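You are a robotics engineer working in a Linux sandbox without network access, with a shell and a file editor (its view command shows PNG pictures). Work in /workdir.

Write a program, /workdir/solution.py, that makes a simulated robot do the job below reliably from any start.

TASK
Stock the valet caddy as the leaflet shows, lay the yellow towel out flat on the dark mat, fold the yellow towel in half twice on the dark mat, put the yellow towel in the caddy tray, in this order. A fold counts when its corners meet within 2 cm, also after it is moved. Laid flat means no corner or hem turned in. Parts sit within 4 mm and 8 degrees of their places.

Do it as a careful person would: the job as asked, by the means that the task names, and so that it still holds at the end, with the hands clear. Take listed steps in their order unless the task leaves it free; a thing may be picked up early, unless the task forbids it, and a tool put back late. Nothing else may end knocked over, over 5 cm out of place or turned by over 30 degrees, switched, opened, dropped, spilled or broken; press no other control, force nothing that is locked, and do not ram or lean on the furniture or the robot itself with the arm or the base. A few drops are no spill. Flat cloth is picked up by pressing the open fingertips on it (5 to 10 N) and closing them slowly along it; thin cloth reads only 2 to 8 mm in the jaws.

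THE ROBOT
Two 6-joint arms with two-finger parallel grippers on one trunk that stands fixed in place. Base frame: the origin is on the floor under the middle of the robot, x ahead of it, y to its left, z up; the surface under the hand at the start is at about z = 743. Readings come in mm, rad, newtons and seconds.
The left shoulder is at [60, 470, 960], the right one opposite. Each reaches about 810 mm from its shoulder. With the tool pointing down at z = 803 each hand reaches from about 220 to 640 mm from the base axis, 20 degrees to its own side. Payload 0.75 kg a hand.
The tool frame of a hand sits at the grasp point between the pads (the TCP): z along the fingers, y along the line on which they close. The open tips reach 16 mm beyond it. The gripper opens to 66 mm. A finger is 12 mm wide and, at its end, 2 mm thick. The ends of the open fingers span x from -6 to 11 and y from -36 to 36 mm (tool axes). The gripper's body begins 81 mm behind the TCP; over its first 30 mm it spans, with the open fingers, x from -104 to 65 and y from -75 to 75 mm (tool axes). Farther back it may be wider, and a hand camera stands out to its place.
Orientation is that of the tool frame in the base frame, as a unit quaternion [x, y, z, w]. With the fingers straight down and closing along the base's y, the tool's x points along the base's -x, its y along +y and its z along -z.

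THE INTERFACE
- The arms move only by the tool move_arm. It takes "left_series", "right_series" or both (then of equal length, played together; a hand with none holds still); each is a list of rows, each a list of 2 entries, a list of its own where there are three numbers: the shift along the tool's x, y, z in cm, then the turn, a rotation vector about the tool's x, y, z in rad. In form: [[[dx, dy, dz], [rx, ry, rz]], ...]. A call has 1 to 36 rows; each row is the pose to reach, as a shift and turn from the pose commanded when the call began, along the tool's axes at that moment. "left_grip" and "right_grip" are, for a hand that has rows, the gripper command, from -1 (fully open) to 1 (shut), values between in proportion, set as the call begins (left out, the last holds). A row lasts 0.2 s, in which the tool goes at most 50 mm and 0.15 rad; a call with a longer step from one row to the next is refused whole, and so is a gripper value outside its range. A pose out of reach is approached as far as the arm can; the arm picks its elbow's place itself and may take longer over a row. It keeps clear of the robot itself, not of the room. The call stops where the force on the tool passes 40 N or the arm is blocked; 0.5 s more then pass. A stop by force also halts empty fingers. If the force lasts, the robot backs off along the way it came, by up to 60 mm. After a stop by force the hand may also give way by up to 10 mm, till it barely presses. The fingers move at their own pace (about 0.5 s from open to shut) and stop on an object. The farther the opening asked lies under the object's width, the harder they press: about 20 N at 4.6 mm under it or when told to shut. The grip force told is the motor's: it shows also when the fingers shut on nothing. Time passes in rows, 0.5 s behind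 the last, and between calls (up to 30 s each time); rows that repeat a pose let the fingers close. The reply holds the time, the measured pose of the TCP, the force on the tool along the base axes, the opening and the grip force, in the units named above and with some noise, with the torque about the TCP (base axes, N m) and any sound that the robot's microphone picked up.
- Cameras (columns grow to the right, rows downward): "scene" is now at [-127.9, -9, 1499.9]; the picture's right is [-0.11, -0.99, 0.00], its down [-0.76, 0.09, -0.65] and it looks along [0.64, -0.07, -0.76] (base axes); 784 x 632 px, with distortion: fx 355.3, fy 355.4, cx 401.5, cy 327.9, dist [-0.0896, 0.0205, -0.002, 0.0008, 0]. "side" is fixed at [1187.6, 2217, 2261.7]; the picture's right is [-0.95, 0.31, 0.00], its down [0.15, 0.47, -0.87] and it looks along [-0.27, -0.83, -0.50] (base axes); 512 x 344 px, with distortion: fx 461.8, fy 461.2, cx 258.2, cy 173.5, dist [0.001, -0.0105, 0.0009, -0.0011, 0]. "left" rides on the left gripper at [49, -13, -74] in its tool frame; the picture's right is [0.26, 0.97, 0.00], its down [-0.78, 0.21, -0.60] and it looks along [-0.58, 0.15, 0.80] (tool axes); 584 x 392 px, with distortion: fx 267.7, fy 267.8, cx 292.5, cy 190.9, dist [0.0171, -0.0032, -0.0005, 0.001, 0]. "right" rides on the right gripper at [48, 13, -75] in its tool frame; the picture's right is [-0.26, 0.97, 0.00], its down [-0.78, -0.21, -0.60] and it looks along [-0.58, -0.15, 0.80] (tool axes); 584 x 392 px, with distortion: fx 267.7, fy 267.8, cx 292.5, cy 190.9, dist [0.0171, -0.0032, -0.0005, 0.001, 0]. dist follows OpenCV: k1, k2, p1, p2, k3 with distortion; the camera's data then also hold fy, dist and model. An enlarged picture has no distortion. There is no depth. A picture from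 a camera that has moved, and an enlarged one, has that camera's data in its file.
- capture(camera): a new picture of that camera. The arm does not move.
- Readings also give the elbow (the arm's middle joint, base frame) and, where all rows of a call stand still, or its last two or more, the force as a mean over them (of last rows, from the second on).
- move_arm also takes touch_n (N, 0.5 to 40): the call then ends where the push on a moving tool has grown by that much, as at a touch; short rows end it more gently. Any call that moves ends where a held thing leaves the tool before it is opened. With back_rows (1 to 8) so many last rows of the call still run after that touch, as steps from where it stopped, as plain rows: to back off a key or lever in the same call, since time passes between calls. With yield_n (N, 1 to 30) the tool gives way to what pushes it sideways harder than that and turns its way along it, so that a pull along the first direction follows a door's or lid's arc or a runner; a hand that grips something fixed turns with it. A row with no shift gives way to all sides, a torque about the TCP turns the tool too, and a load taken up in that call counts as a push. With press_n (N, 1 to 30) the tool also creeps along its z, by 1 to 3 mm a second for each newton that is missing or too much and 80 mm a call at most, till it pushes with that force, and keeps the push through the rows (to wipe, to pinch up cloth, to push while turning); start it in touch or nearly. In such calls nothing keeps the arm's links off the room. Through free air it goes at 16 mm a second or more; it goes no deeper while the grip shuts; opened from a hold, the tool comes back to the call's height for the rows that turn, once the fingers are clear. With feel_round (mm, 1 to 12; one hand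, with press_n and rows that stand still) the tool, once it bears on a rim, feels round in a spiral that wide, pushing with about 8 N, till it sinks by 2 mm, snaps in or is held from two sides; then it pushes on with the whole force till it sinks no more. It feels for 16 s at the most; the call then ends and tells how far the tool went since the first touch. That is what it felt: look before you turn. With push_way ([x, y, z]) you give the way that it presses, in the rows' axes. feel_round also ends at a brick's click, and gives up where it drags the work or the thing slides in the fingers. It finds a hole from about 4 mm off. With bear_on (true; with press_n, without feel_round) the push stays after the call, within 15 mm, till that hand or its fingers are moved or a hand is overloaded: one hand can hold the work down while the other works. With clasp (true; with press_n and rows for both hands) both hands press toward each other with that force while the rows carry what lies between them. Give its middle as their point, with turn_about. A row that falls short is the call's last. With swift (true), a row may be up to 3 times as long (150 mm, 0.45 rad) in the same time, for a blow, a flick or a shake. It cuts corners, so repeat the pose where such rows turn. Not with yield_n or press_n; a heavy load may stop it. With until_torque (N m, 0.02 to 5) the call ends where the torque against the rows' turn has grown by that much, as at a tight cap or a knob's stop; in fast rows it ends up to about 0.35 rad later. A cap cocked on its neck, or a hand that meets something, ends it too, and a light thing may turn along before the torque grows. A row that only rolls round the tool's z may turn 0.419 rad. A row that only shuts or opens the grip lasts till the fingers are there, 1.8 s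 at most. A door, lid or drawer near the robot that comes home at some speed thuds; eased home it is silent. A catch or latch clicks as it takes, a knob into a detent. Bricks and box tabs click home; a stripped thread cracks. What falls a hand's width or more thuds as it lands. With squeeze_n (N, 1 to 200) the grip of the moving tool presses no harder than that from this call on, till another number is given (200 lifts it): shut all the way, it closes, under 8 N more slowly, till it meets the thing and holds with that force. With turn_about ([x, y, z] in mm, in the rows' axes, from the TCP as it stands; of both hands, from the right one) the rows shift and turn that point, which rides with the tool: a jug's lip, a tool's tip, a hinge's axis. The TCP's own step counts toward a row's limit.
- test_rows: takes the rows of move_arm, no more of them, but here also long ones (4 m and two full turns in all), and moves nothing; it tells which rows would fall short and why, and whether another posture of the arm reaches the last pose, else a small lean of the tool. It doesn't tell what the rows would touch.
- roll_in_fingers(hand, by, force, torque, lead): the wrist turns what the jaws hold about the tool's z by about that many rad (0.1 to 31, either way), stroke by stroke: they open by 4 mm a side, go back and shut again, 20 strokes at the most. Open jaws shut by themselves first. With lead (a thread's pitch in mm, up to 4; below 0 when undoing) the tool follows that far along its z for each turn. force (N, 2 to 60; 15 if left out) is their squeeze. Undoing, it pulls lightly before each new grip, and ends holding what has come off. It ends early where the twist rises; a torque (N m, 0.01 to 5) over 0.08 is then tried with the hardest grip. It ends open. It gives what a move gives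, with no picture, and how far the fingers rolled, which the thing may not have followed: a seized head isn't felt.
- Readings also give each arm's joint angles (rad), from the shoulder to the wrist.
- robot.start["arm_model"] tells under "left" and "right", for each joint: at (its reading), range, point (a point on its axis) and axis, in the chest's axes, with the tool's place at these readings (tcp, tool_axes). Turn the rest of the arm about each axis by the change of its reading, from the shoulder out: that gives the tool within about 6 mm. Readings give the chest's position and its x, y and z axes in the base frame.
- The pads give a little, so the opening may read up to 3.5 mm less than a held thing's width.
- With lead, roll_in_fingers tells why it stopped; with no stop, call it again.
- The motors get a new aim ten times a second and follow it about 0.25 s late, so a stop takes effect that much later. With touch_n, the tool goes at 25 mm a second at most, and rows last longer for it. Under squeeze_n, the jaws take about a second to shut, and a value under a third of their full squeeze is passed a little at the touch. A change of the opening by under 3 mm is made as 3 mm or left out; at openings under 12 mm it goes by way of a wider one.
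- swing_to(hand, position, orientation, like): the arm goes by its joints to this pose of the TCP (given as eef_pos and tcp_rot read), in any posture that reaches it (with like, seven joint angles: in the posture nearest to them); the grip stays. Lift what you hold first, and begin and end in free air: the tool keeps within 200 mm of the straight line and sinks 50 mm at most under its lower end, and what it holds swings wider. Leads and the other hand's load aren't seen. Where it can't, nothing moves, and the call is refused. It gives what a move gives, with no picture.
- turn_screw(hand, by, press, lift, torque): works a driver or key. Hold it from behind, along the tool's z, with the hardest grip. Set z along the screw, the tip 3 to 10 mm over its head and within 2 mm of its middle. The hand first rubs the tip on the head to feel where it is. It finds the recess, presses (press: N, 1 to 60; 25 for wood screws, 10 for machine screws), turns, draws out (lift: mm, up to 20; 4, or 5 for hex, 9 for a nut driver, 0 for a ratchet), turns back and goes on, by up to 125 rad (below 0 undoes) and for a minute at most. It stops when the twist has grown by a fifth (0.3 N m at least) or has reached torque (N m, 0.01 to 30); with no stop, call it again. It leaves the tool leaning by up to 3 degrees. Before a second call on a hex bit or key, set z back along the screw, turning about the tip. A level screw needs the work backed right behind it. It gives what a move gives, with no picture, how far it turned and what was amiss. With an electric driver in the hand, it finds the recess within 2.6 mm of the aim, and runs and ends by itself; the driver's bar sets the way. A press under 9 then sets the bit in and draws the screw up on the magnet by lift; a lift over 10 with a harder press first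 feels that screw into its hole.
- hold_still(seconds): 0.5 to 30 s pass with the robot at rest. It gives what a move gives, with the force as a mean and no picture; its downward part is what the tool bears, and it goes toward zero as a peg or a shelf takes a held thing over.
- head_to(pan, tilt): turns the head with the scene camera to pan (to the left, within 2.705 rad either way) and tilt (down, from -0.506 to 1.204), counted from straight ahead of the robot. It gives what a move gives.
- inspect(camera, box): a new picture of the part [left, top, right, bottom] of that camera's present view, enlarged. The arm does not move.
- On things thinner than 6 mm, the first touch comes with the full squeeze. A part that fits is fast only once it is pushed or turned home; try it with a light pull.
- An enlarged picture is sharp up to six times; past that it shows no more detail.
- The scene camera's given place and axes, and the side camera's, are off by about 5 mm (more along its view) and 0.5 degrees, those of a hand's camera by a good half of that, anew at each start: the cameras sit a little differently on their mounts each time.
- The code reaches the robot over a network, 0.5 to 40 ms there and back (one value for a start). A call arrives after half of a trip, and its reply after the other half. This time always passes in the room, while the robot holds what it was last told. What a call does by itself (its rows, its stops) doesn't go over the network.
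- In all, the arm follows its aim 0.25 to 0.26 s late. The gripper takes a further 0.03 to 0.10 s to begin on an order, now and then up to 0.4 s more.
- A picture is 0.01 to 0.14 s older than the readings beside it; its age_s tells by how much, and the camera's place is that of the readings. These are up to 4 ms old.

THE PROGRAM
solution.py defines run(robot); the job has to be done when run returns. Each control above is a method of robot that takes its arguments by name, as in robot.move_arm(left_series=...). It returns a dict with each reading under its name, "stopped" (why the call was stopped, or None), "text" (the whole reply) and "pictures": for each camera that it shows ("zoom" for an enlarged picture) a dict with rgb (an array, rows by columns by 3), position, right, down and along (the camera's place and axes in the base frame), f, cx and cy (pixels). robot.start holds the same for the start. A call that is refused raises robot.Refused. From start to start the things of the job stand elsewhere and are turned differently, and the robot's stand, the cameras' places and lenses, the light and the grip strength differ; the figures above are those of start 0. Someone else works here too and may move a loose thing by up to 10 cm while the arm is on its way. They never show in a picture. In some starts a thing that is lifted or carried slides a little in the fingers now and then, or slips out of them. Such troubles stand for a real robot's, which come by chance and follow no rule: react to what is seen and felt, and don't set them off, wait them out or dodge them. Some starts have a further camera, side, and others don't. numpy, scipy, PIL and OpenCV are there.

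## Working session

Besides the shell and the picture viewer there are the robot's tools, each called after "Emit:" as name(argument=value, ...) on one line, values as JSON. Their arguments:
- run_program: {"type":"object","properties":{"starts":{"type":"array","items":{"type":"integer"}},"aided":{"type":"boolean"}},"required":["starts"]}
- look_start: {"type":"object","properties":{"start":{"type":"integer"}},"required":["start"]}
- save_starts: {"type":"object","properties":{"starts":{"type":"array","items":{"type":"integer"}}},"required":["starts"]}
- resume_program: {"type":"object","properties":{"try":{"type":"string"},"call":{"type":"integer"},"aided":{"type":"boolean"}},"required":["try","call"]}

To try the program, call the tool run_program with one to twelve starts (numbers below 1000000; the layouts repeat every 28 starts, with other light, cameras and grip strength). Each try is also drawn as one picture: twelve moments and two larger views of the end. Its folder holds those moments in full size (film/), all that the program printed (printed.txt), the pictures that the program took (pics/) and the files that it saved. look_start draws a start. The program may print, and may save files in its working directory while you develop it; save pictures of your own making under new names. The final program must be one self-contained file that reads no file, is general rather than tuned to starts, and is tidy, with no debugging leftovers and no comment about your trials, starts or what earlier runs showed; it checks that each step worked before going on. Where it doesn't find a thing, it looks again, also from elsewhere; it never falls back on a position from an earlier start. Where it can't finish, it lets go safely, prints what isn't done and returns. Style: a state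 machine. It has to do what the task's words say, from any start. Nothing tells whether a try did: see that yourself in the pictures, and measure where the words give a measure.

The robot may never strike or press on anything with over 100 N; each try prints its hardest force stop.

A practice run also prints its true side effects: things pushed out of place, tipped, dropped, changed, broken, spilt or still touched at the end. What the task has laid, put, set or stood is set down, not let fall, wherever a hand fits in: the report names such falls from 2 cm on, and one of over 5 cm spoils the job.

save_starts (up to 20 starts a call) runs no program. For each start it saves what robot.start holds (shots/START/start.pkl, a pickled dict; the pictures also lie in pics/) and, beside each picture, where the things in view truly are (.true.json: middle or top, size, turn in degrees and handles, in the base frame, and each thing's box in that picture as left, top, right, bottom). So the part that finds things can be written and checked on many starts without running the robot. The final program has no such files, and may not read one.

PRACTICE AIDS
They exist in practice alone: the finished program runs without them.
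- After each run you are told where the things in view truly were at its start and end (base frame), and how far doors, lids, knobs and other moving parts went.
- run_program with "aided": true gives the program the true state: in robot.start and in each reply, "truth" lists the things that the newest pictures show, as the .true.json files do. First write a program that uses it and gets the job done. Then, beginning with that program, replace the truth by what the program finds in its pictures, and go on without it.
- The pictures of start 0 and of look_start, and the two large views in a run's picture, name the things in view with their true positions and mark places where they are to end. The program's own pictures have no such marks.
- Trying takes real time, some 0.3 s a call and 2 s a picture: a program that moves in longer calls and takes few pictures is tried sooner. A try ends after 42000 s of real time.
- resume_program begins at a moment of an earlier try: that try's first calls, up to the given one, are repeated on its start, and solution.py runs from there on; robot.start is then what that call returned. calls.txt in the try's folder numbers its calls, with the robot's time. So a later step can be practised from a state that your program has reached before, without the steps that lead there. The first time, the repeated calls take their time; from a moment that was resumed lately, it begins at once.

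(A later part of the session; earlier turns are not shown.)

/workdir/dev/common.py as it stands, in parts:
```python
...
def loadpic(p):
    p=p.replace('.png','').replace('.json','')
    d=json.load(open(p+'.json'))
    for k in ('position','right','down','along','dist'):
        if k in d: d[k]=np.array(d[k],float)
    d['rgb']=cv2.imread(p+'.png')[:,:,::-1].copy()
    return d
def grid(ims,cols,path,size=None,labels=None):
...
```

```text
truly, at the end (base frame, mm): valet caddy middle [467.0, -399.0, 760.0], turned -69.0 degrees; glass cleaner bottle middle [425.0, 508.0, 800.0], turned -137.0 degrees; wax bottle middle [380.0, 303.0, 800.0], turned -114.0 degrees; wheel cleaner bottle middle [337.0, 534.0, 800.0], turned 111.0 degrees; touch-up paint stick middle [298.0, 329.0, 782.0], turned 84.0 degrees; lacquer stick middle [251.0, 454.0, 782.0], turned -164.0 degrees; door seal stick middle [250.0, 288.0, 782.0], turned 157.0 degrees; lock oil stick middle [332.0, 416.0, 782.0], turned 85.0 degrees; yellow towel middle [593.0, 409.0, 760.0], its own corners [[589.0, 421.0, 743.0], [666.0, 361.0, 750.0], [615.0, 404.0, 771.0], [452.0, 466.0, 741.0]], 27% lying open; dark mat top [435.0, 40.0, 743.0], turned -90.0 degrees; caddy tray top [411.0, -420.0, 744.0], turned -69.0 degrees
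ce: [-3.6, 3.5, -5.6]
right_torque: [-0.1, -0.06, 0.01]
right_width: 66.1
right_grip_force: 0.1
right_joint angles: [-0.833, -0.237, 0.0, 1.724, 0.003, 1.669, -0.833]
right_elbow: [51.2, -461.0, 1265.9]
left joints allow a turn about the tool's z of: [2.094, -3.84]
right joints allow a turn about the tool's z of: [3.84, -2.094]
chest position: [-0.1, 0.1, 960.0]
chest axes: [[1.0, 0.0, 0.0], [0.0, 1.0, 0.0], [0.0, 0.0, 1.0]]
head pan, tilt: [-0.005, 0.864]
{'valet caddy': {'name': 'valet caddy', 'centre': [467.0, -399.0, 760.0], 'size': [204.0, 322.0, 40.0], 'yaw': -69.0, 'tilt': 0, 'foot_top_z': [740.0, 780.0]}, 'glass cleaner bottle': {'name': 'glass cleaner bottle', 'centre': [425.0, 508.0, 800.0], 'size': [42.0, 42.0, 120.0], 'yaw': -137.0, 'tilt': 0, 'foot_top_z': [740.0, 860.0]}, 'wax bottle': {'name': 'wax bottle', 'centre': [380.0, 303.0, 800.0], 'size': [42.0, 42.0, 120.0], 'yaw': -114.0, 'tilt': 0, 'foot_top_z': [740.0, 860.0]}, 'wheel cleaner bottle': {'name': 'wheel cleaner bottle', 'centre': [337.0, 534.0, 800.0], 'size': [42.0, 42.0, 120.0], 'yaw': 111.0, 'tilt': 0, 'foot_top_z': [740.0, 860.0]}, 'touch-up paint stick': {'name': 'touch-up paint stick', 'centre': [298.0, 329.0, 782.0], 'size': [25.0, 25.0, 85.0], 'yaw': 84.0, 'tilt': 0, 'foot_top_z': [740.0, 825.0]}, 'lacquer stick': {'name': 'lacquer stick', 'centre': [251.0, 454.0, 782.0], 'size': [25.0, 25.0, 85.0], 'yaw': -164.0, 'tilt': 0, 'foot_top_z': [740.0, 825.0]}, 'door seal stick': {'name': 'door seal stick', 'centre': [250.0, 288.0, 782.0], 'size': [25.0, 25.0, 85.0], 'yaw': 157.0, 'tilt': 0, 'foot_top_z': [740.0, 825.0]}, 'lock oil stick': {'name': 'lock oil stick', 'centre': [332.0, 416.0, 782.0], 'size': [25.0, 25.0, 85.0], 'yaw': 85.0, 'tilt': 0, 'foot_top_z': [740.0, 825.0]}, 'yellow towel':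 {'name': 'yellow towel', 'centre': [593.0, 409.0, 760.0], 'corners': [[452.0, 466.0, 741.0], [474.0, 393.0, 744.0], [665.0, 345.0, 769.0], [640.0, 480.0, 741.0]], 'top_z': 814.0, 'own_corners': [[589.0, 421.0, 743.0], [666.0, 361.0, 750.0], [615.0, 404.0, 771.0], [452.0, 466.0, 741.0]], 'lies_open': 0.27}, 'dark mat': {'name': 'dark mat', 'top': [435.0, 40.0, 743.0], 'size': [416.0, 396.0], 'yaw': -90.0}, 'caddy tray': {'name': 'caddy tray', 'top': [411.0, -420.0, 744.0], 'size': [192.0, 192.0], 'yaw': -69.0}, 'valet leaflet': {'name': 'valet leaflet', 'centre': [758.0, -6.0, 873.0], 'size': [420.0, 193.0, 265.0], 'yaw': -88.0, 'tilt': 0, 'foot_top_z': [740.0, 1005.0]}}
6.450198411941528

start 7: the program ran to its end; ended at 4 s after 5 calls; force stops 0; side effects: none; picture: runs/005_start7/film.png
truly, at the start (base frame, mm): valet caddy middle [491.0, -479.0, 760.0], turned -83.0 degrees; glass cleaner bottle middle [484.0, 398.0, 800.0], turned 154.0 degrees; wax bottle middle [370.0, 147.0, 800.0], turned -99.0 degrees; wheel cleaner bottle middle [388.0, 262.0, 800.0], turned -90.0 degrees; touch-up paint stick middle [312.0, 276.0, 782.0], turned -94.0 degrees; lacquer stick middle [289.0, 210.0, 782.0], turned -128.0 degrees; door seal stick middle [415.0, 381.0, 782.0], turned 9.0 degrees; lock oil stick middle [308.0, 348.0, 782.0], turned 55.0 degrees; yellow towel middle [589.0, 223.0, 756.0], its own corners [[570.0, 248.0, 741.0], [676.0, 176.0, 758.0], [661.0, 144.0, 747.0], [441.0, 284.0, 741.0]], 34% lying open; dark mat top [485.0, -110.0, 743.0], turned -90.0 degrees; caddy tray top [432.0, -486.0, 744.0], turned -83.0 degrees
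truly, at the end (base frame, mm): valet caddy middle [491.0, -479.0, 760.0], turned -83.0 degrees; glass cleaner bottle middle [484.0, 398.0, 800.0], turned 154.0 degrees; wax bottle middle [370.0, 147.0, 800.0], turned -99.0 degrees; wheel cleaner bottle middle [388.0, 262.0, 800.0], turned -90.0 degrees; touch-up paint stick middle [312.0, 276.0, 782.0], turned -94.0 degrees; lacquer stick middle [289.0, 210.0, 782.0], turned -128.0 degrees; door seal stick middle [415.0, 381.0, 782.0], turned 9.0 degrees; lock oil stick middle [308.0, 348.0, 782.0], turned 55.0 degrees; yellow towel middle [589.0, 223.0, 756.0], its own corners [[570.0, 248.0, 741.0], [676.0, 176.0, 758.0], [661.0, 144.0, 747.0], [441.0, 284.0, 741.0]], 34% lying open; dark mat top [485.0, -110.0, 743.0], turned -90.0 degrees; caddy tray top [432.0, -486.0, 744.0], turned -83.0 degrees; folded blue t-shirt middle [510.0, 837.0, 749.0], turned -91.0 degrees
.0, 1.7, 0.007, 1.676, -0.813]
left_elbow: [54.0, 464.2, 1266.0]
right_eef_pos: [258.0, -677.5, 1095.5]
right_tcp_rot: [-0.003, 1.0, 0.006, -0.002]
right_contact_force: [-4.1, 3.5, -5.2]
right_torque: [-0.12, -0.1, -0.01]
right_width: 66.0
right_grip_force: 0.1
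right_joint angles: [-0.812, -0.227, 0.0, 1.7, 0.005, 1.681, -0.819]
right_elbow: [53.0, -463.0, 1266.0]
left joints allow a turn about the tool's z of: [2.094, -3.84]
right joints allow a turn about the tool's z of: [3.84, -2.094]
chest position: [-0.1, -0.3, 960.1]
chest axes: [[1.0, 0.0, 0.0], [0.0, 1.0, 0.0], [0.0, 0.0, 1.0]]
head pan, tilt: [-0.08, 0.742]
{'valet caddy': {'name': 'valet caddy', 'centre': [491.0, -479.0, 760.0], 'size': [204.0, 322.0, 40.0], 'yaw': -83.0, 'tilt': 0, 'foot_top_z': [740.0, 780.0]}, 'glass cleaner bottle': {'name': 'glass cleaner bottle', 'centre': [484.0, 398.0, 800.0], 'size': [42.0, 42.0, 120.0], 'yaw': 154.0, 'tilt': 0, 'foot_top_z': [740.0, 860.0]}, 'wax bottle': {'name': 'wax bottle', 'centre': [370.0, 147.0, 800.0], 'size': [42.0, 42.0, 120.0], 'yaw': -99.0, 'tilt': 0, 'foot_top_z': [740.0, 860.0]}, 'wheel cleaner bottle': {'name': 'wheel cleaner bottle', 'centre': [388.0, 262.0, 800.0], 'size': [42.0, 42.0, 120.0], 'yaw': -90.0, 'tilt': 0, 'foot_top_z': [740.0, 860.0]}, 'touch-up paint stick': {'name': 'touch-up paint stick', 'centre': [312.0, 276.0, 782.0], 'size': [25.0, 25.0, 85.0], 'yaw': -94.0, 'tilt': 0, 'foot_top_z': [740.0, 825.0]}, 'lacquer stick': {'name': 'lacquer stick', 'centre': [289.0, 210.0, 782.0], 'size': [25.0, 25.0, 85.0], 'yaw': -128.0, 'tilt': 0, 'foot_top_z': [740.0, 825.0]}, 'door seal stick': {'name': 'door seal stick', 'centre': [415.0, 381.0, 782.0], 'size': [25.0, 25.0, 85.0], 'yaw': 9.0, 'tilt': 0, 'foot_top_z': [740.0, 825.0]}, 'lock oil stick': {'name': 'lock oil stick', 'centre': [308.0, 348.0, 782.0], 'size': [25.0, 25.0, 85.0], 'yaw': 55.0, 'tilt': 0, 'foot_top_z': [740.0, 825.0]}, 'yellow towel': {'name': 'yellow towel', 'centre': [589.0, 223.0, 756.0], 'corners': [[609.0, 316.0, 745.0], [441.0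, 284.0, 741.0], [537.0, 137.0, 743.0], [661.0, 144.0, 747.0]], 'top_z': 791.0, 'own_corners': [[570.0, 248.0, 741.0], [676.0, 176.0, 758.0], [661.0, 144.0, 747.0], [441.0, 284.0, 741.0]], 'lies_open': 0.34}, 'dark mat': {'name': 'dark mat', 'top': [485.0, -110.0, 743.0], 'size': [416.0, 396.0], 'yaw': -90.0}, 'caddy tray': {'name': 'caddy tray', 'top': [432.0, -486.0, 744.0], 'size': [192.0, 192.0], 'yaw': -83.0}}
6.991535186767578

start 8: the program ran to its end; ended at 3 s after 5 calls; force stops 0; side effects: none; picture: runs/005_start8/film.png
truly, at the start (base frame, mm): valet caddy middle [418.0, -484.0, 760.0], turned 16.0 degrees; glass cleaner bottle middle [352.0, 355.0, 800.0], turned -101.0 degrees; wax bottle middle [267.0, 320.0, 800.0], turned 60.0 degrees; wheel cleaner bottle middle [342.0, 247.0, 800.0], turned -127.0 degrees; touch-up paint stick middle [411.0, 451.0, 782.0], turned -54.0 degrees; lacquer stick middle [260.0, 202.0, 782.0], turned -94.0 degrees; door seal stick middle [275.0, 434.0, 782.0], turned -127.0 degrees; lock oil stick middle [251.0, 258.0, 782.0], turned -72.0 degrees; yellow towel middle [545.0, 288.0, 758.0], its own corners [[516.0, 324.0, 747.0], [651.0, 238.0, 764.0], [570.0, 306.0, 780.0], [425.0, 338.0, 741.0]], 27% lying open; dark mat top [435.0, -60.0, 743.0], turned -90.0 degrees; caddy tray top [434.0, -541.0, 744.0], turned 16.0 degrees
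truly, at the end (base frame, mm): valet caddy middle [418.0, -484.0, 760.0], turned 16.0 degrees; glass cleaner bottle middle [352.0, 355.0, 800.0], turned -101.0 degrees; wax bottle middle [267.0, 320.0, 800.0], turned 60.0 degrees; wheel cleaner bottle middle [342.0, 247.0, 800.0], turned -127.0 degrees; touch-up paint stick middle [411.0, 451.0, 782.0], turned -54.0 degrees; lacquer stick middle [260.0, 202.0, 782.0], turned -94.0 degrees; door seal stick middle [275.0, 434.0, 782.0], turned -127.0 degrees; lock oil stick middle [251.0, 258.0, 782.0], turned -72.0 degrees; yellow towel middle [545.0, 288.0, 758.0], its own corners [[516.0, 324.0, 747.0], [651.0, 238.0, 764.0], [570.0, 306.0, 780.0], [425.0, 338.0, 741.0]], 27% lying open; dark mat top [435.0, -60.0, 743.0], turned -90.0 degrees; caddy tray top [434.0, -541.0, 744.0], turned 16.0 degrees
09, 0.002, 1.679, -0.815]
left_elbow: [51.1, 459.9, 1265.9]
right_eef_pos: [258.0, -678.2, 1093.4]
right_tcp_rot: [-0.002, 1.0, 0.005, -0.001]
right_contact_force: [-4.4, 3.1, -4.0]
right_torque: [-0.14, -0.13, -0.01]
right_width: 66.0
right_grip_force: 0.2
right_joint angles: [-0.815, -0.227, 0.0, 1.707, 0.007, 1.672, -0.819]
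right_elbow: [53.0, -463.0, 1266.0]
left joints allow a turn about the tool's z of: [2.094, -3.84]
right joints allow a turn about the tool's z of: [3.84, -2.094]
chest position: [-0.1, -0.1, 960.0]
chest axes: [[1.0, 0.0, 0.0], [0.0, 1.0, 0.0], [0.0, 0.0, 1.0]]
head pan, tilt: [-0.091, 0.766]
{'valet caddy': {'name': 'valet caddy', 'centre': [418.0, -484.0, 760.0], 'size': [204.0, 322.0, 40.0], 'yaw': 16.0, 'tilt': 0, 'foot_top_z': [740.0, 780.0]}, 'glass cleaner bottle': {'name': 'glass cleaner bottle', 'centre': [352.0, 355.0, 800.0], 'size': [42.0, 42.0, 120.0], 'yaw': -101.0, 'tilt': 0, 'foot_top_z': [740.0, 860.0]}, 'wax bottle': {'name': 'wax bottle', 'centre': [267.0, 320.0, 800.0], 'size': [42.0, 42.0, 120.0], 'yaw': 60.0, 'tilt': 0, 'foot_top_z': [740.0, 860.0]}, 'wheel cleaner bottle': {'name': 'wheel cleaner bottle', 'centre': [342.0, 247.0, 800.0], 'size': [42.0, 42.0, 120.0], 'yaw': -127.0, 'tilt': 0, 'foot_top_z': [740.0, 860.0]}, 'touch-up paint stick': {'name': 'touch-up paint stick', 'centre': [411.0, 451.0, 782.0], 'size': [25.0, 25.0, 85.0], 'yaw': -54.0, 'tilt': 0, 'foot_top_z': [740.0, 825.0]}, 'lacquer stick': {'name': 'lacquer stick', 'centre': [260.0, 202.0, 782.0], 'size': [25.0, 25.0, 85.0], 'yaw': -94.0, 'tilt': 0, 'foot_top_z': [740.0, 825.0]}, 'door seal stick': {'name': 'door seal stick', 'centre': [275.0, 434.0, 782.0], 'size': [25.0, 25.0, 85.0], 'yaw': -127.0, 'tilt': 0, 'foot_top_z': [740.0, 825.0]}, 'lock oil stick': {'name': 'lock oil stick', 'centre': [251.0, 258.0, 782.0], 'size': [25.0, 25.0, 85.0], 'yaw': -72.0, 'tilt': 0, 'foot_top_z': [740.0, 825.0]}, 'yellow towel': {'name': 'yellow towel', 'centre': [545.0, 288.0, 758.0], 'corners': [[529.0, 386.0, 751.0], [425.0, 338.0, 741.0], [498.0, 211.0, 764.0], [651.0, 238.0, 764.0]], 'top_z':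 800.0, 'own_corners': [[516.0, 324.0, 747.0], [651.0, 238.0, 764.0], [570.0, 306.0, 780.0], [425.0, 338.0, 741.0]], 'lies_open': 0.27}, 'dark mat': {'name': 'dark mat', 'top': [435.0, -60.0, 743.0], 'size': [416.0, 396.0], 'yaw': -90.0}, 'caddy tray': {'name': 'caddy tray', 'top': [434.0, -541.0, 744.0], 'size': [192.0, 192.0], 'yaw': 16.0}}
6.734926700592041

start 9: the program ran to its end; ended at 4 s after 5 calls; force stops 0; side effects: none; picture: runs/005_start9/film.png
truly, at the start (base frame, mm): valet caddy middle [474.0, -373.0, 760.0], turned -56.0 degrees; glass cleaner bottle middle [313.0, 474.0, 800.0], turned -174.0 degrees; wax bottle middle [374.0, 313.0, 800.0], turned -97.0 degrees; wheel cleaner bottle middle [336.0, 559.0, 800.0], turned -101.0 degrees; touch-up paint stick middle [274.0, 347.0, 782.0], turned -16.0 degrees; lacquer stick middle [297.0, 295.0, 782.0], turned -86.0 degrees; door seal stick middle [486.0, 538.0, 782.0], turned -131.0 degrees; lock oil stick middle [337.0, 399.0, 782.0], turned 142.0 degrees; yellow towel middle [581.0, 369.0, 763.0], its own corners [[580.0, 399.0, 741.0], [660.0, 349.0, 741.0], [656.0, 371.0, 770.0], [440.0, 388.0, 743.0]], 24% lying open; dark mat top [435.0, 40.0, 743.0], turned -90.0 degrees; caddy tray top [425.0, -406.0, 744.0], turned -56.0 degrees
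truly, at the end (base frame, mm): valet caddy middle [474.0, -373.0, 760.0], turned -56.0 degrees; glass cleaner bottle middle [313.0, 474.0, 800.0], turned -174.0 degrees; wax bottle middle [374.0, 313.0, 800.0], turned -97.0 degrees; wheel cleaner bottle middle [336.0, 559.0, 800.0], turned -101.0 degrees; touch-up paint stick middle [274.0, 347.0, 782.0], turned -16.0 degrees; lacquer stick middle [297.0, 295.0, 782.0], turned -86.0 degrees; door seal stick middle [486.0, 538.0, 782.0], turned -131.0 degrees; lock oil stick middle [337.0, 399.0, 782.0], turned 142.0 degrees; yellow towel middle [581.0, 369.0, 763.0], its own corners [[580.0, 399.0, 741.0], [660.0, 349.0, 741.0], [656.0, 371.0, 770.0], [440.0, 388.0, 743.0]], 24% lying open; dark mat top [435.0, 40.0, 743.0], turned -90.0 degrees; caddy tray top [425.0, -406.0, 744.0], turned -56.0 degrees
, 1.696, 0.005, 1.682, -0.81]
left_elbow: [53.1, 463.0, 1266.0]
right_eef_pos: [258.1, -678.5, 1091.7]
right_tcp_rot: [-0.001, 1.0, 0.008, 0.001]
right_contact_force: [-4.6, 4.1, -4.4]
right_torque: [-0.14, -0.14, -0.01]
right_width: 66.0
right_grip_force: 0.1
right_joint angles: [-0.819, -0.227, 0.0, 1.71, 0.01, 1.669, -0.82]
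right_elbow: [54.0, -462.9, 1266.1]
left joints allow a turn about the tool's z of: [2.094, -3.84]
right joints allow a turn about the tool's z of: [3.84, -2.094]
chest position: [-0.0, 0.1, 959.9]
chest axes: [[1.0, 0.0, 0.0], [0.0, 1.0, 0.0], [0.0, 0.0, 1.0]]
head pan, tilt: [0.014, 0.887]
{'valet caddy': {'name': 'valet caddy', 'centre': [474.0, -373.0, 760.0], 'size': [204.0, 322.0, 40.0], 'yaw': -56.0, 'tilt': 0, 'foot_top_z': [740.0, 780.0]}, 'glass cleaner bottle': {'name': 'glass cleaner bottle', 'centre': [313.0, 474.0, 800.0], 'size': [42.0, 42.0, 120.0], 'yaw': -174.0, 'tilt': 0, 'foot_top_z': [740.0, 860.0]}, 'wax bottle': {'name': 'wax bottle', 'centre': [374.0, 313.0, 800.0], 'size': [42.0, 42.0, 120.0], 'yaw': -97.0, 'tilt': 0, 'foot_top_z': [740.0, 860.0]}, 'wheel cleaner bottle': {'name': 'wheel cleaner bottle', 'centre': [336.0, 559.0, 800.0], 'size': [42.0, 42.0, 120.0], 'yaw': -101.0, 'tilt': 0, 'foot_top_z': [740.0, 860.0]}, 'touch-up paint stick': {'name': 'touch-up paint stick', 'centre': [274.0, 347.0, 782.0], 'size': [25.0, 25.0, 85.0], 'yaw': -16.0, 'tilt': 0, 'foot_top_z': [740.0, 825.0]}, 'lacquer stick': {'name': 'lacquer stick', 'centre': [297.0, 295.0, 782.0], 'size': [25.0, 25.0, 85.0], 'yaw': -86.0, 'tilt': 0, 'foot_top_z': [740.0, 825.0]}, 'door seal stick': {'name': 'door seal stick', 'centre': [486.0, 538.0, 782.0], 'size': [25.0, 25.0, 85.0], 'yaw': -131.0, 'tilt': 0, 'foot_top_z': [740.0, 825.0]}, 'lock oil stick': {'name': 'lock oil stick', 'centre': [337.0, 399.0, 782.0], 'size': [25.0, 25.0, 85.0], 'yaw': 142.0, 'tilt': 0, 'foot_top_z': [740.0, 825.0]}, 'yellow towel': {'name': 'yellow towel', 'centre': [581.0, 369.0, 763.0], 'corners': [[618.0, 444.0, 746.0], [440.0, 388.0, 743.0], [599.0, 276.0, 771.0], [649.0, 310.0, 756.0]], 'top_z':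 805.0, 'own_corners': [[580.0, 399.0, 741.0], [660.0, 349.0, 741.0], [656.0, 371.0, 770.0], [440.0, 388.0, 743.0]], 'lies_open': 0.24}, 'dark mat': {'name': 'dark mat', 'top': [435.0, 40.0, 743.0], 'size': [416.0, 396.0], 'yaw': -90.0}, 'caddy tray': {'name': 'caddy tray', 'top': [425.0, -406.0, 744.0], 'size': [192.0, 192.0], 'yaw': -56.0}}
6.550575256347656

start 10: the program ran to its end; ended at 3 s after 5 calls; force stops 0; side effects: none; picture: runs/005_start10/film.png
truly, at the start (base frame, mm): valet caddy middle [502.0, -479.0, 760.0], turned -169.0 degrees; glass cleaner bottle middle [393.0, 438.0, 800.0], turned -73.0 degrees; wax bottle middle [359.0, 197.0, 800.0], turned -104.0 degrees; wheel cleaner bottle middle [327.0, 273.0, 800.0], turned -110.0 degrees; touch-up paint stick middle [303.0, 379.0, 782.0], turned -118.0 degrees; lacquer stick middle [279.0, 164.0, 782.0], turned 142.0 degrees; door seal stick middle [555.0, 165.0, 782.0], turned 46.0 degrees; lock oil stick middle [241.0, 288.0, 782.0], turned -48.0 degrees; yellow towel middle [543.0, 358.0, 758.0], its own corners [[552.0, 365.0, 742.0], [621.0, 284.0, 762.0], [581.0, 283.0, 757.0], [409.0, 425.0, 741.0]], 30% lying open; dark mat top [435.0, -60.0, 743.0], turned -90.0 degrees; caddy tray top [491.0, -421.0, 744.0], turned -169.0 degrees
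truly, at the end (base frame, mm): valet caddy middle [502.0, -479.0, 760.0], turned -169.0 degrees; glass cleaner bottle middle [393.0, 438.0, 800.0], turned -73.0 degrees; wax bottle middle [359.0, 197.0, 800.0], turned -104.0 degrees; wheel cleaner bottle middle [327.0, 273.0, 800.0], turned -110.0 degrees; touch-up paint stick middle [303.0, 379.0, 782.0], turned -118.0 degrees; lacquer stick middle [279.0, 164.0, 782.0], turned 142.0 degrees; door seal stick middle [555.0, 165.0, 782.0], turned 46.0 degrees; lock oil stick middle [241.0, 288.0, 782.0], turned -48.0 degrees; yellow towel middle [543.0, 358.0, 758.0], its own corners [[552.0, 365.0, 742.0], [621.0, 284.0, 762.0], [581.0, 283.0, 757.0], [409.0, 425.0, 741.0]], 30% lying open; dark mat top [435.0, -60.0, 743.0], turned -90.0 degrees; caddy tray top [491.0, -421.0, 744.0], turned -169.0 degrees; folded blue t-shirt middle [460.0, 887.0, 749.0], turned -91.0 degrees
.709, 0.002, 1.681, -0.81]
left_elbow: [53.1, 463.1, 1266.2]
right_eef_pos: [257.6, -676.7, 1092.9]
right_tcp_rot: [-0.001, 1.0, 0.009, -0.005]
right_contact_force: [-4.9, 5.4, -3.5]
right_torque: [0.18, 0.11, -0.01]
right_width: 66.0
right_grip_force: 0.0
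right_joint angles: [-0.812, -0.225, 0.0, 1.705, 0.005, 1.681, -0.813]
right_elbow: [54.0, -464.0, 1266.1]
left joints allow a turn about the tool's z of: [2.094, -3.84]
right joints allow a turn about the tool's z of: [3.84, -2.094]
chest position: [0.3, -0.1, 960.0]
chest axes: [[1.0, 0.0, 0.0], [0.0, 1.0, 0.0], [0.0, 0.0, 1.0]]
head pan, tilt: [0.016, 1.005]
{'valet caddy': {'name': 'valet caddy', 'centre': [502.0, -479.0, 760.0], 'size': [204.0, 322.0, 40.0], 'yaw': -169.0, 'tilt': 0, 'foot_top_z': [740.0, 780.0]}, 'glass cleaner bottle': {'name': 'glass cleaner bottle', 'centre': [393.0, 438.0, 800.0], 'size': [42.0, 42.0, 120.0], 'yaw': -73.0, 'tilt': 0, 'foot_top_z': [740.0, 860.0]}, 'wax bottle': {'name': 'wax bottle', 'centre': [359.0, 197.0, 800.0], 'size': [42.0, 42.0, 120.0], 'yaw': -104.0, 'tilt': 0, 'foot_top_z': [740.0, 860.0]}, 'wheel cleaner bottle': {'name': 'wheel cleaner bottle', 'centre': [327.0, 273.0, 800.0], 'size': [42.0, 42.0, 120.0], 'yaw': -110.0, 'tilt': 0, 'foot_top_z': [740.0, 860.0]}, 'touch-up paint stick': {'name': 'touch-up paint stick', 'centre': [303.0, 379.0, 782.0], 'size': [25.0, 25.0, 85.0], 'yaw': -118.0, 'tilt': 0, 'foot_top_z': [740.0, 825.0]}, 'lacquer stick': {'name': 'lacquer stick', 'centre': [279.0, 164.0, 782.0], 'size': [25.0, 25.0, 85.0], 'yaw': 142.0, 'tilt': 0, 'foot_top_z': [740.0, 825.0]}, 'door seal stick': {'name': 'door seal stick', 'centre': [555.0, 165.0, 782.0], 'size': [25.0, 25.0, 85.0], 'yaw': 46.0, 'tilt': 0, 'foot_top_z': [740.0, 825.0]}, 'lock oil stick': {'name': 'lock oil stick', 'centre': [241.0, 288.0, 782.0], 'size': [25.0, 25.0, 85.0], 'yaw': -48.0, 'tilt': 0, 'foot_top_z': [740.0, 825.0]}, 'yellow towel': {'name': 'yellow towel', 'centre': [543.0, 358.0, 758.0], 'corners': [[491.0, 461.0, 741.0],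 [409.0, 425.0, 741.0], [547.0, 266.0, 762.0], [633.0, 339.0, 741.0]], 'top_z': 798.0, 'own_corners': [[552.0, 365.0, 742.0], [621.0, 284.0, 762.0], [581.0, 283.0, 757.0], [409.0, 425.0, 741.0]], 'lies_open': 0.3}, 'dark mat': {'name': 'dark mat', 'top': [435.0, -60.0, 743.0], 'size': [416.0, 396.0], 'yaw': -90.0}, 'caddy tray': {'name': 'caddy tray', 'top': [491.0, -421.0, 744.0], 'size': [192.0, 192.0], 'yaw': -169.0}}
6.318686008453369

start 29: the program ran to its end; ended at 3 s after 5 calls; force stops 0; side effects: none; picture: runs/005_start29/film.png
truly, at the start (base frame, mm): valet caddy middle [439.0, -522.0, 760.0], turned 40.0 degrees; glass cleaner bottle middle [367.0, 435.0, 800.0], turned 121.0 degrees; wax bottle middle [318.0, 204.0, 800.0], turned -105.0 degrees; wheel cleaner bottle middle [328.0, 309.0, 800.0], turned -101.0 degrees; touch-up paint stick middle [248.0, 214.0, 782.0], turned -25.0 degrees; lacquer stick middle [327.0, 373.0, 782.0], turned 0.0 degrees; door seal stick middle [234.0, 355.0, 782.0], turned 169.0 degrees; lock oil stick middle [272.0, 308.0, 782.0], turned 165.0 degrees; yellow towel middle [555.0, 270.0, 762.0], its own corners [[553.0, 299.0, 741.0], [642.0, 264.0, 749.0], [637.0, 253.0, 774.0], [411.0, 285.0, 743.0]], 24% lying open; dark mat top [435.0, -60.0, 743.0], turned -90.0 degrees; caddy tray top [477.0, -567.0, 744.0], turned 40.0 degrees
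truly, at the end (base frame, mm): valet caddy middle [439.0, -522.0, 760.0], turned 40.0 degrees; glass cleaner bottle middle [367.0, 435.0, 800.0], turned 121.0 degrees; wax bottle middle [318.0, 204.0, 800.0], turned -105.0 degrees; wheel cleaner bottle middle [328.0, 309.0, 800.0], turned -101.0 degrees; touch-up paint stick middle [248.0, 214.0, 782.0], turned -25.0 degrees; lacquer stick middle [327.0, 373.0, 782.0], turned 0.0 degrees; door seal stick middle [234.0, 355.0, 782.0], turned 169.0 degrees; lock oil stick middle [272.0, 308.0, 782.0], turned 165.0 degrees; yellow towel middle [555.0, 270.0, 762.0], its own corners [[553.0, 299.0, 741.0], [642.0, 264.0, 749.0], [637.0, 253.0, 774.0], [411.0, 285.0, 743.0]], 24% lying open; dark mat top [435.0, -60.0, 743.0], turned -90.0 degrees; caddy tray top [477.0, -567.0, 744.0], turned 40.0 degrees
 0.0, 1.696, 0.01, 1.681, -0.819]
left_elbow: [54.0, 464.1, 1266.1]
right_eef_pos: [259.3, -678.7, 1096.5]
right_tcp_rot: [-0.001, 1.0, 0.007, 0.0]
right_contact_force: [-3.7, 4.0, -4.3]
right_torque: [-0.1, -0.15, 0.04]
right_width: 66.0
right_grip_force: 0.1
right_joint angles: [-0.815, -0.222, 0.0, 1.689, 0.009, 1.682, -0.817]
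right_elbow: [55.0, -464.0, 1265.9]
left joints allow a turn about the tool's z of: [2.094, -3.84]
right joints allow a turn about the tool's z of: [3.84, -2.094]
chest position: [0.0, -0.2, 960.0]
chest axes: [[1.0, 0.0, 0.0], [0.0, 1.0, 0.0], [0.0, 0.0, 1.0]]
head pan, tilt: [-0.028, 0.757]
{'valet caddy': {'name': 'valet caddy', 'centre': [439.0, -522.0, 760.0], 'size': [204.0, 322.0, 40.0], 'yaw': 40.0, 'tilt': 0, 'foot_top_z': [740.0, 780.0]}, 'glass cleaner bottle': {'name': 'glass cleaner bottle', 'centre': [367.0, 435.0, 800.0], 'size': [42.0, 42.0, 120.0], 'yaw': 121.0, 'tilt': 0, 'foot_top_z': [740.0, 860.0]}, 'wax bottle': {'name': 'wax bottle', 'centre': [318.0, 204.0, 800.0], 'size': [42.0, 42.0, 120.0], 'yaw': -105.0, 'tilt': 0, 'foot_top_z': [740.0, 860.0]}, 'wheel cleaner bottle': {'name': 'wheel cleaner bottle', 'centre': [328.0, 309.0, 800.0], 'size': [42.0, 42.0, 120.0], 'yaw': -101.0, 'tilt': 0, 'foot_top_z': [740.0, 860.0]}, 'touch-up paint stick': {'name': 'touch-up paint stick', 'centre': [248.0, 214.0, 782.0], 'size': [25.0, 25.0, 85.0], 'yaw': -25.0, 'tilt': 0, 'foot_top_z': [740.0, 825.0]}, 'lacquer stick': {'name': 'lacquer stick', 'centre': [327.0, 373.0, 782.0], 'size': [25.0, 25.0, 85.0], 'yaw': 0.0, 'tilt': 0, 'foot_top_z': [740.0, 825.0]}, 'door seal stick': {'name': 'door seal stick', 'centre': [234.0, 355.0, 782.0], 'size': [25.0, 25.0, 85.0], 'yaw': 169.0, 'tilt': 0, 'foot_top_z': [740.0, 825.0]}, 'lock oil stick': {'name': 'lock oil stick', 'centre': [272.0, 308.0, 782.0], 'size': [25.0, 25.0, 85.0], 'yaw': 165.0, 'tilt': 0, 'foot_top_z': [740.0, 825.0]}, 'yellow towel': {'name': 'yellow towel', 'centre': [555.0, 270.0, 762.0], 'corners': [[587.0, 341.0, 750.0], [411.0, 285.0, 743.0], [568.0, 172.0, 757.0], [642.0, 264.0, 749.0]], 'top_z':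 809.0, 'own_corners': [[553.0, 299.0, 741.0], [642.0, 264.0, 749.0], [637.0, 253.0, 774.0], [411.0, 285.0, 743.0]], 'lies_open': 0.24}, 'dark mat': {'name': 'dark mat', 'top': [435.0, -60.0, 743.0], 'size': [416.0, 396.0], 'yaw': -90.0}, 'caddy tray': {'name': 'caddy tray', 'top': [477.0, -567.0, 744.0], 'size': [192.0, 192.0], 'yaw': 40.0}}
6.760655403137207

start 31: the program ran to its end; ended at 3 s after 5 calls; force stops 0; side effects: none; picture: runs/005_start31/film.png
truly, at the start (base frame, mm): valet caddy middle [388.0, -419.0, 760.0], turned -96.0 degrees; glass cleaner bottle middle [223.0, 265.0, 800.0], turned 141.0 degrees; wax bottle middle [310.0, 257.0, 800.0], turned -130.0 degrees; wheel cleaner bottle middle [218.0, 481.0, 800.0], turned -55.0 degrees; touch-up paint stick middle [288.0, 331.0, 782.0], turned -143.0 degrees; lacquer stick middle [192.0, 346.0, 782.0], turned 170.0 degrees; door seal stick middle [320.0, 520.0, 782.0], turned -83.0 degrees; lock oil stick middle [383.0, 431.0, 782.0], turned 105.0 degrees; yellow towel middle [491.0, 307.0, 760.0], its own corners [[504.0, 342.0, 741.0], [582.0, 278.0, 774.0], [580.0, 320.0, 769.0], [343.0, 269.0, 742.0]], 28% lying open; dark mat top [385.0, -10.0, 743.0], turned -90.0 degrees; caddy tray top [329.0, -413.0, 744.0], turned -96.0 degrees
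truly, at the end (base frame, mm): valet caddy middle [388.0, -419.0, 760.0], turned -96.0 degrees; glass cleaner bottle middle [223.0, 265.0, 800.0], turned 141.0 degrees; wax bottle middle [310.0, 257.0, 800.0], turned -130.0 degrees; wheel cleaner bottle middle [218.0, 481.0, 800.0], turned -55.0 degrees; touch-up paint stick middle [288.0, 331.0, 782.0], turned -143.0 degrees; lacquer stick middle [192.0, 346.0, 782.0], turned 170.0 degrees; door seal stick middle [320.0, 520.0, 782.0], turned -83.0 degrees; lock oil stick middle [383.0, 431.0, 782.0], turned 105.0 degrees; yellow towel middle [491.0, 307.0, 760.0], its own corners [[504.0, 342.0, 741.0], [582.0, 278.0, 774.0], [580.0, 320.0, 769.0], [343.0, 269.0, 742.0]], 28% lying open; dark mat top [385.0, -10.0, 743.0], turned -90.0 degrees; caddy tray top [329.0, -413.0, 744.0], turned -96.0 degrees
0, 1.696, 0.0, 1.684, -0.813]
left_elbow: [54.0, 463.0, 1266.2]
right_eef_pos: [261.2, -681.5, 1091.1]
right_tcp_rot: [0.0, 1.0, 0.012, -0.006]
right_contact_force: [1.2, -1.2, -5.2]
right_torque: [-0.17, -0.12, -0.04]
right_width: 65.9
right_grip_force: 0.1
right_joint angles: [-0.815, -0.202, 0.0, 1.691, 0.007, 1.681, -0.817]
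right_elbow: [59.0, -469.1, 1266.1]
left joints allow a turn about the tool's z of: [2.094, -3.84]
right joints allow a turn about the tool's z of: [3.84, -2.094]
chest position: [0.0, 0.2, 960.1]
chest axes: [[1.0, 0.0, 0.0], [0.0, 1.0, 0.0], [0.0, 0.0, 1.0]]
head pan, tilt: [0.03, 0.944]
{'valet caddy': {'name': 'valet caddy', 'centre': [388.0, -419.0, 760.0], 'size': [204.0, 322.0, 40.0], 'yaw': -96.0, 'tilt': 0, 'foot_top_z': [740.0, 780.0]}, 'glass cleaner bottle': {'name': 'glass cleaner bottle', 'centre': [223.0, 265.0, 800.0], 'size': [42.0, 42.0, 120.0], 'yaw': 141.0, 'tilt': 0, 'foot_top_z': [740.0, 860.0]}, 'wax bottle': {'name': 'wax bottle', 'centre': [310.0, 257.0, 800.0], 'size': [42.0, 42.0, 120.0], 'yaw': -130.0, 'tilt': 0, 'foot_top_z': [740.0, 860.0]}, 'wheel cleaner bottle': {'name': 'wheel cleaner bottle', 'centre': [218.0, 481.0, 800.0], 'size': [42.0, 42.0, 120.0], 'yaw': -55.0, 'tilt': 0, 'foot_top_z': [740.0, 860.0]}, 'touch-up paint stick': {'name': 'touch-up paint stick', 'centre': [288.0, 331.0, 782.0], 'size': [25.0, 25.0, 85.0], 'yaw': -143.0, 'tilt': 0, 'foot_top_z': [740.0, 825.0]}, 'lacquer stick': {'name': 'lacquer stick', 'centre': [192.0, 346.0, 782.0], 'size': [25.0, 25.0, 85.0], 'yaw': 170.0, 'tilt': 0, 'foot_top_z': [740.0, 825.0]}, 'door seal stick': {'name': 'door seal stick', 'centre': [320.0, 520.0, 782.0], 'size': [25.0, 25.0, 85.0], 'yaw': -83.0, 'tilt': 0, 'foot_top_z': [740.0, 825.0]}, 'lock oil stick': {'name': 'lock oil stick', 'centre': [383.0, 431.0, 782.0], 'size': [25.0, 25.0, 85.0], 'yaw': 105.0, 'tilt': 0, 'foot_top_z': [740.0, 825.0]}, 'yellow towel': {'name': 'yellow towel', 'centre': [491.0, 307.0, 760.0], 'corners': [[503.0, 403.0, 742.0], [343.0, 269.0, 742.0], [424.0, 210.0, 747.0], [582.0, 278.0, 774.0]], 'top_z':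 800.0, 'own_corners': [[504.0, 342.0, 741.0], [582.0, 278.0, 774.0], [580.0, 320.0, 769.0], [343.0, 269.0, 742.0]], 'lies_open': 0.28}, 'dark mat': {'name': 'dark mat', 'top': [385.0, -10.0, 743.0], 'size': [416.0, 396.0], 'yaw': -90.0}, 'caddy tray': {'name': 'caddy tray', 'top': [329.0, -413.0, 744.0], 'size': [192.0, 192.0], 'yaw': -96.0}}
7.3007800579071045
```

```bash
cd /workdir; head -1 runs/005_start1/printed.txt; ls runs/005_start1/pics; python3 -c "
import sys; sys.path.insert(0,'dev')
from common import *
S=[1,2,3,4,5,6,7,8,9,10,29,31]
grid([loadpic(f'runs/005_start{s}/pics/003_zoom')['rgb'] for s in S],3,'view/a.png',(600,380),S)
"
```

```text
/workdir/runs/005_start1 ['.link', 'solution.py', 'printed.txt', 'pics'] True
000_left.json
000_left.png
000_right.json
000_right.png
000_scene.json
000_scene.png
000_side.json
000_side.png
002_scene.json
002_scene.png
003_zoom.json
003_zoom.png
004_zoom.json
004_zoom.png
005_zoom.json
005_zoom.png
```

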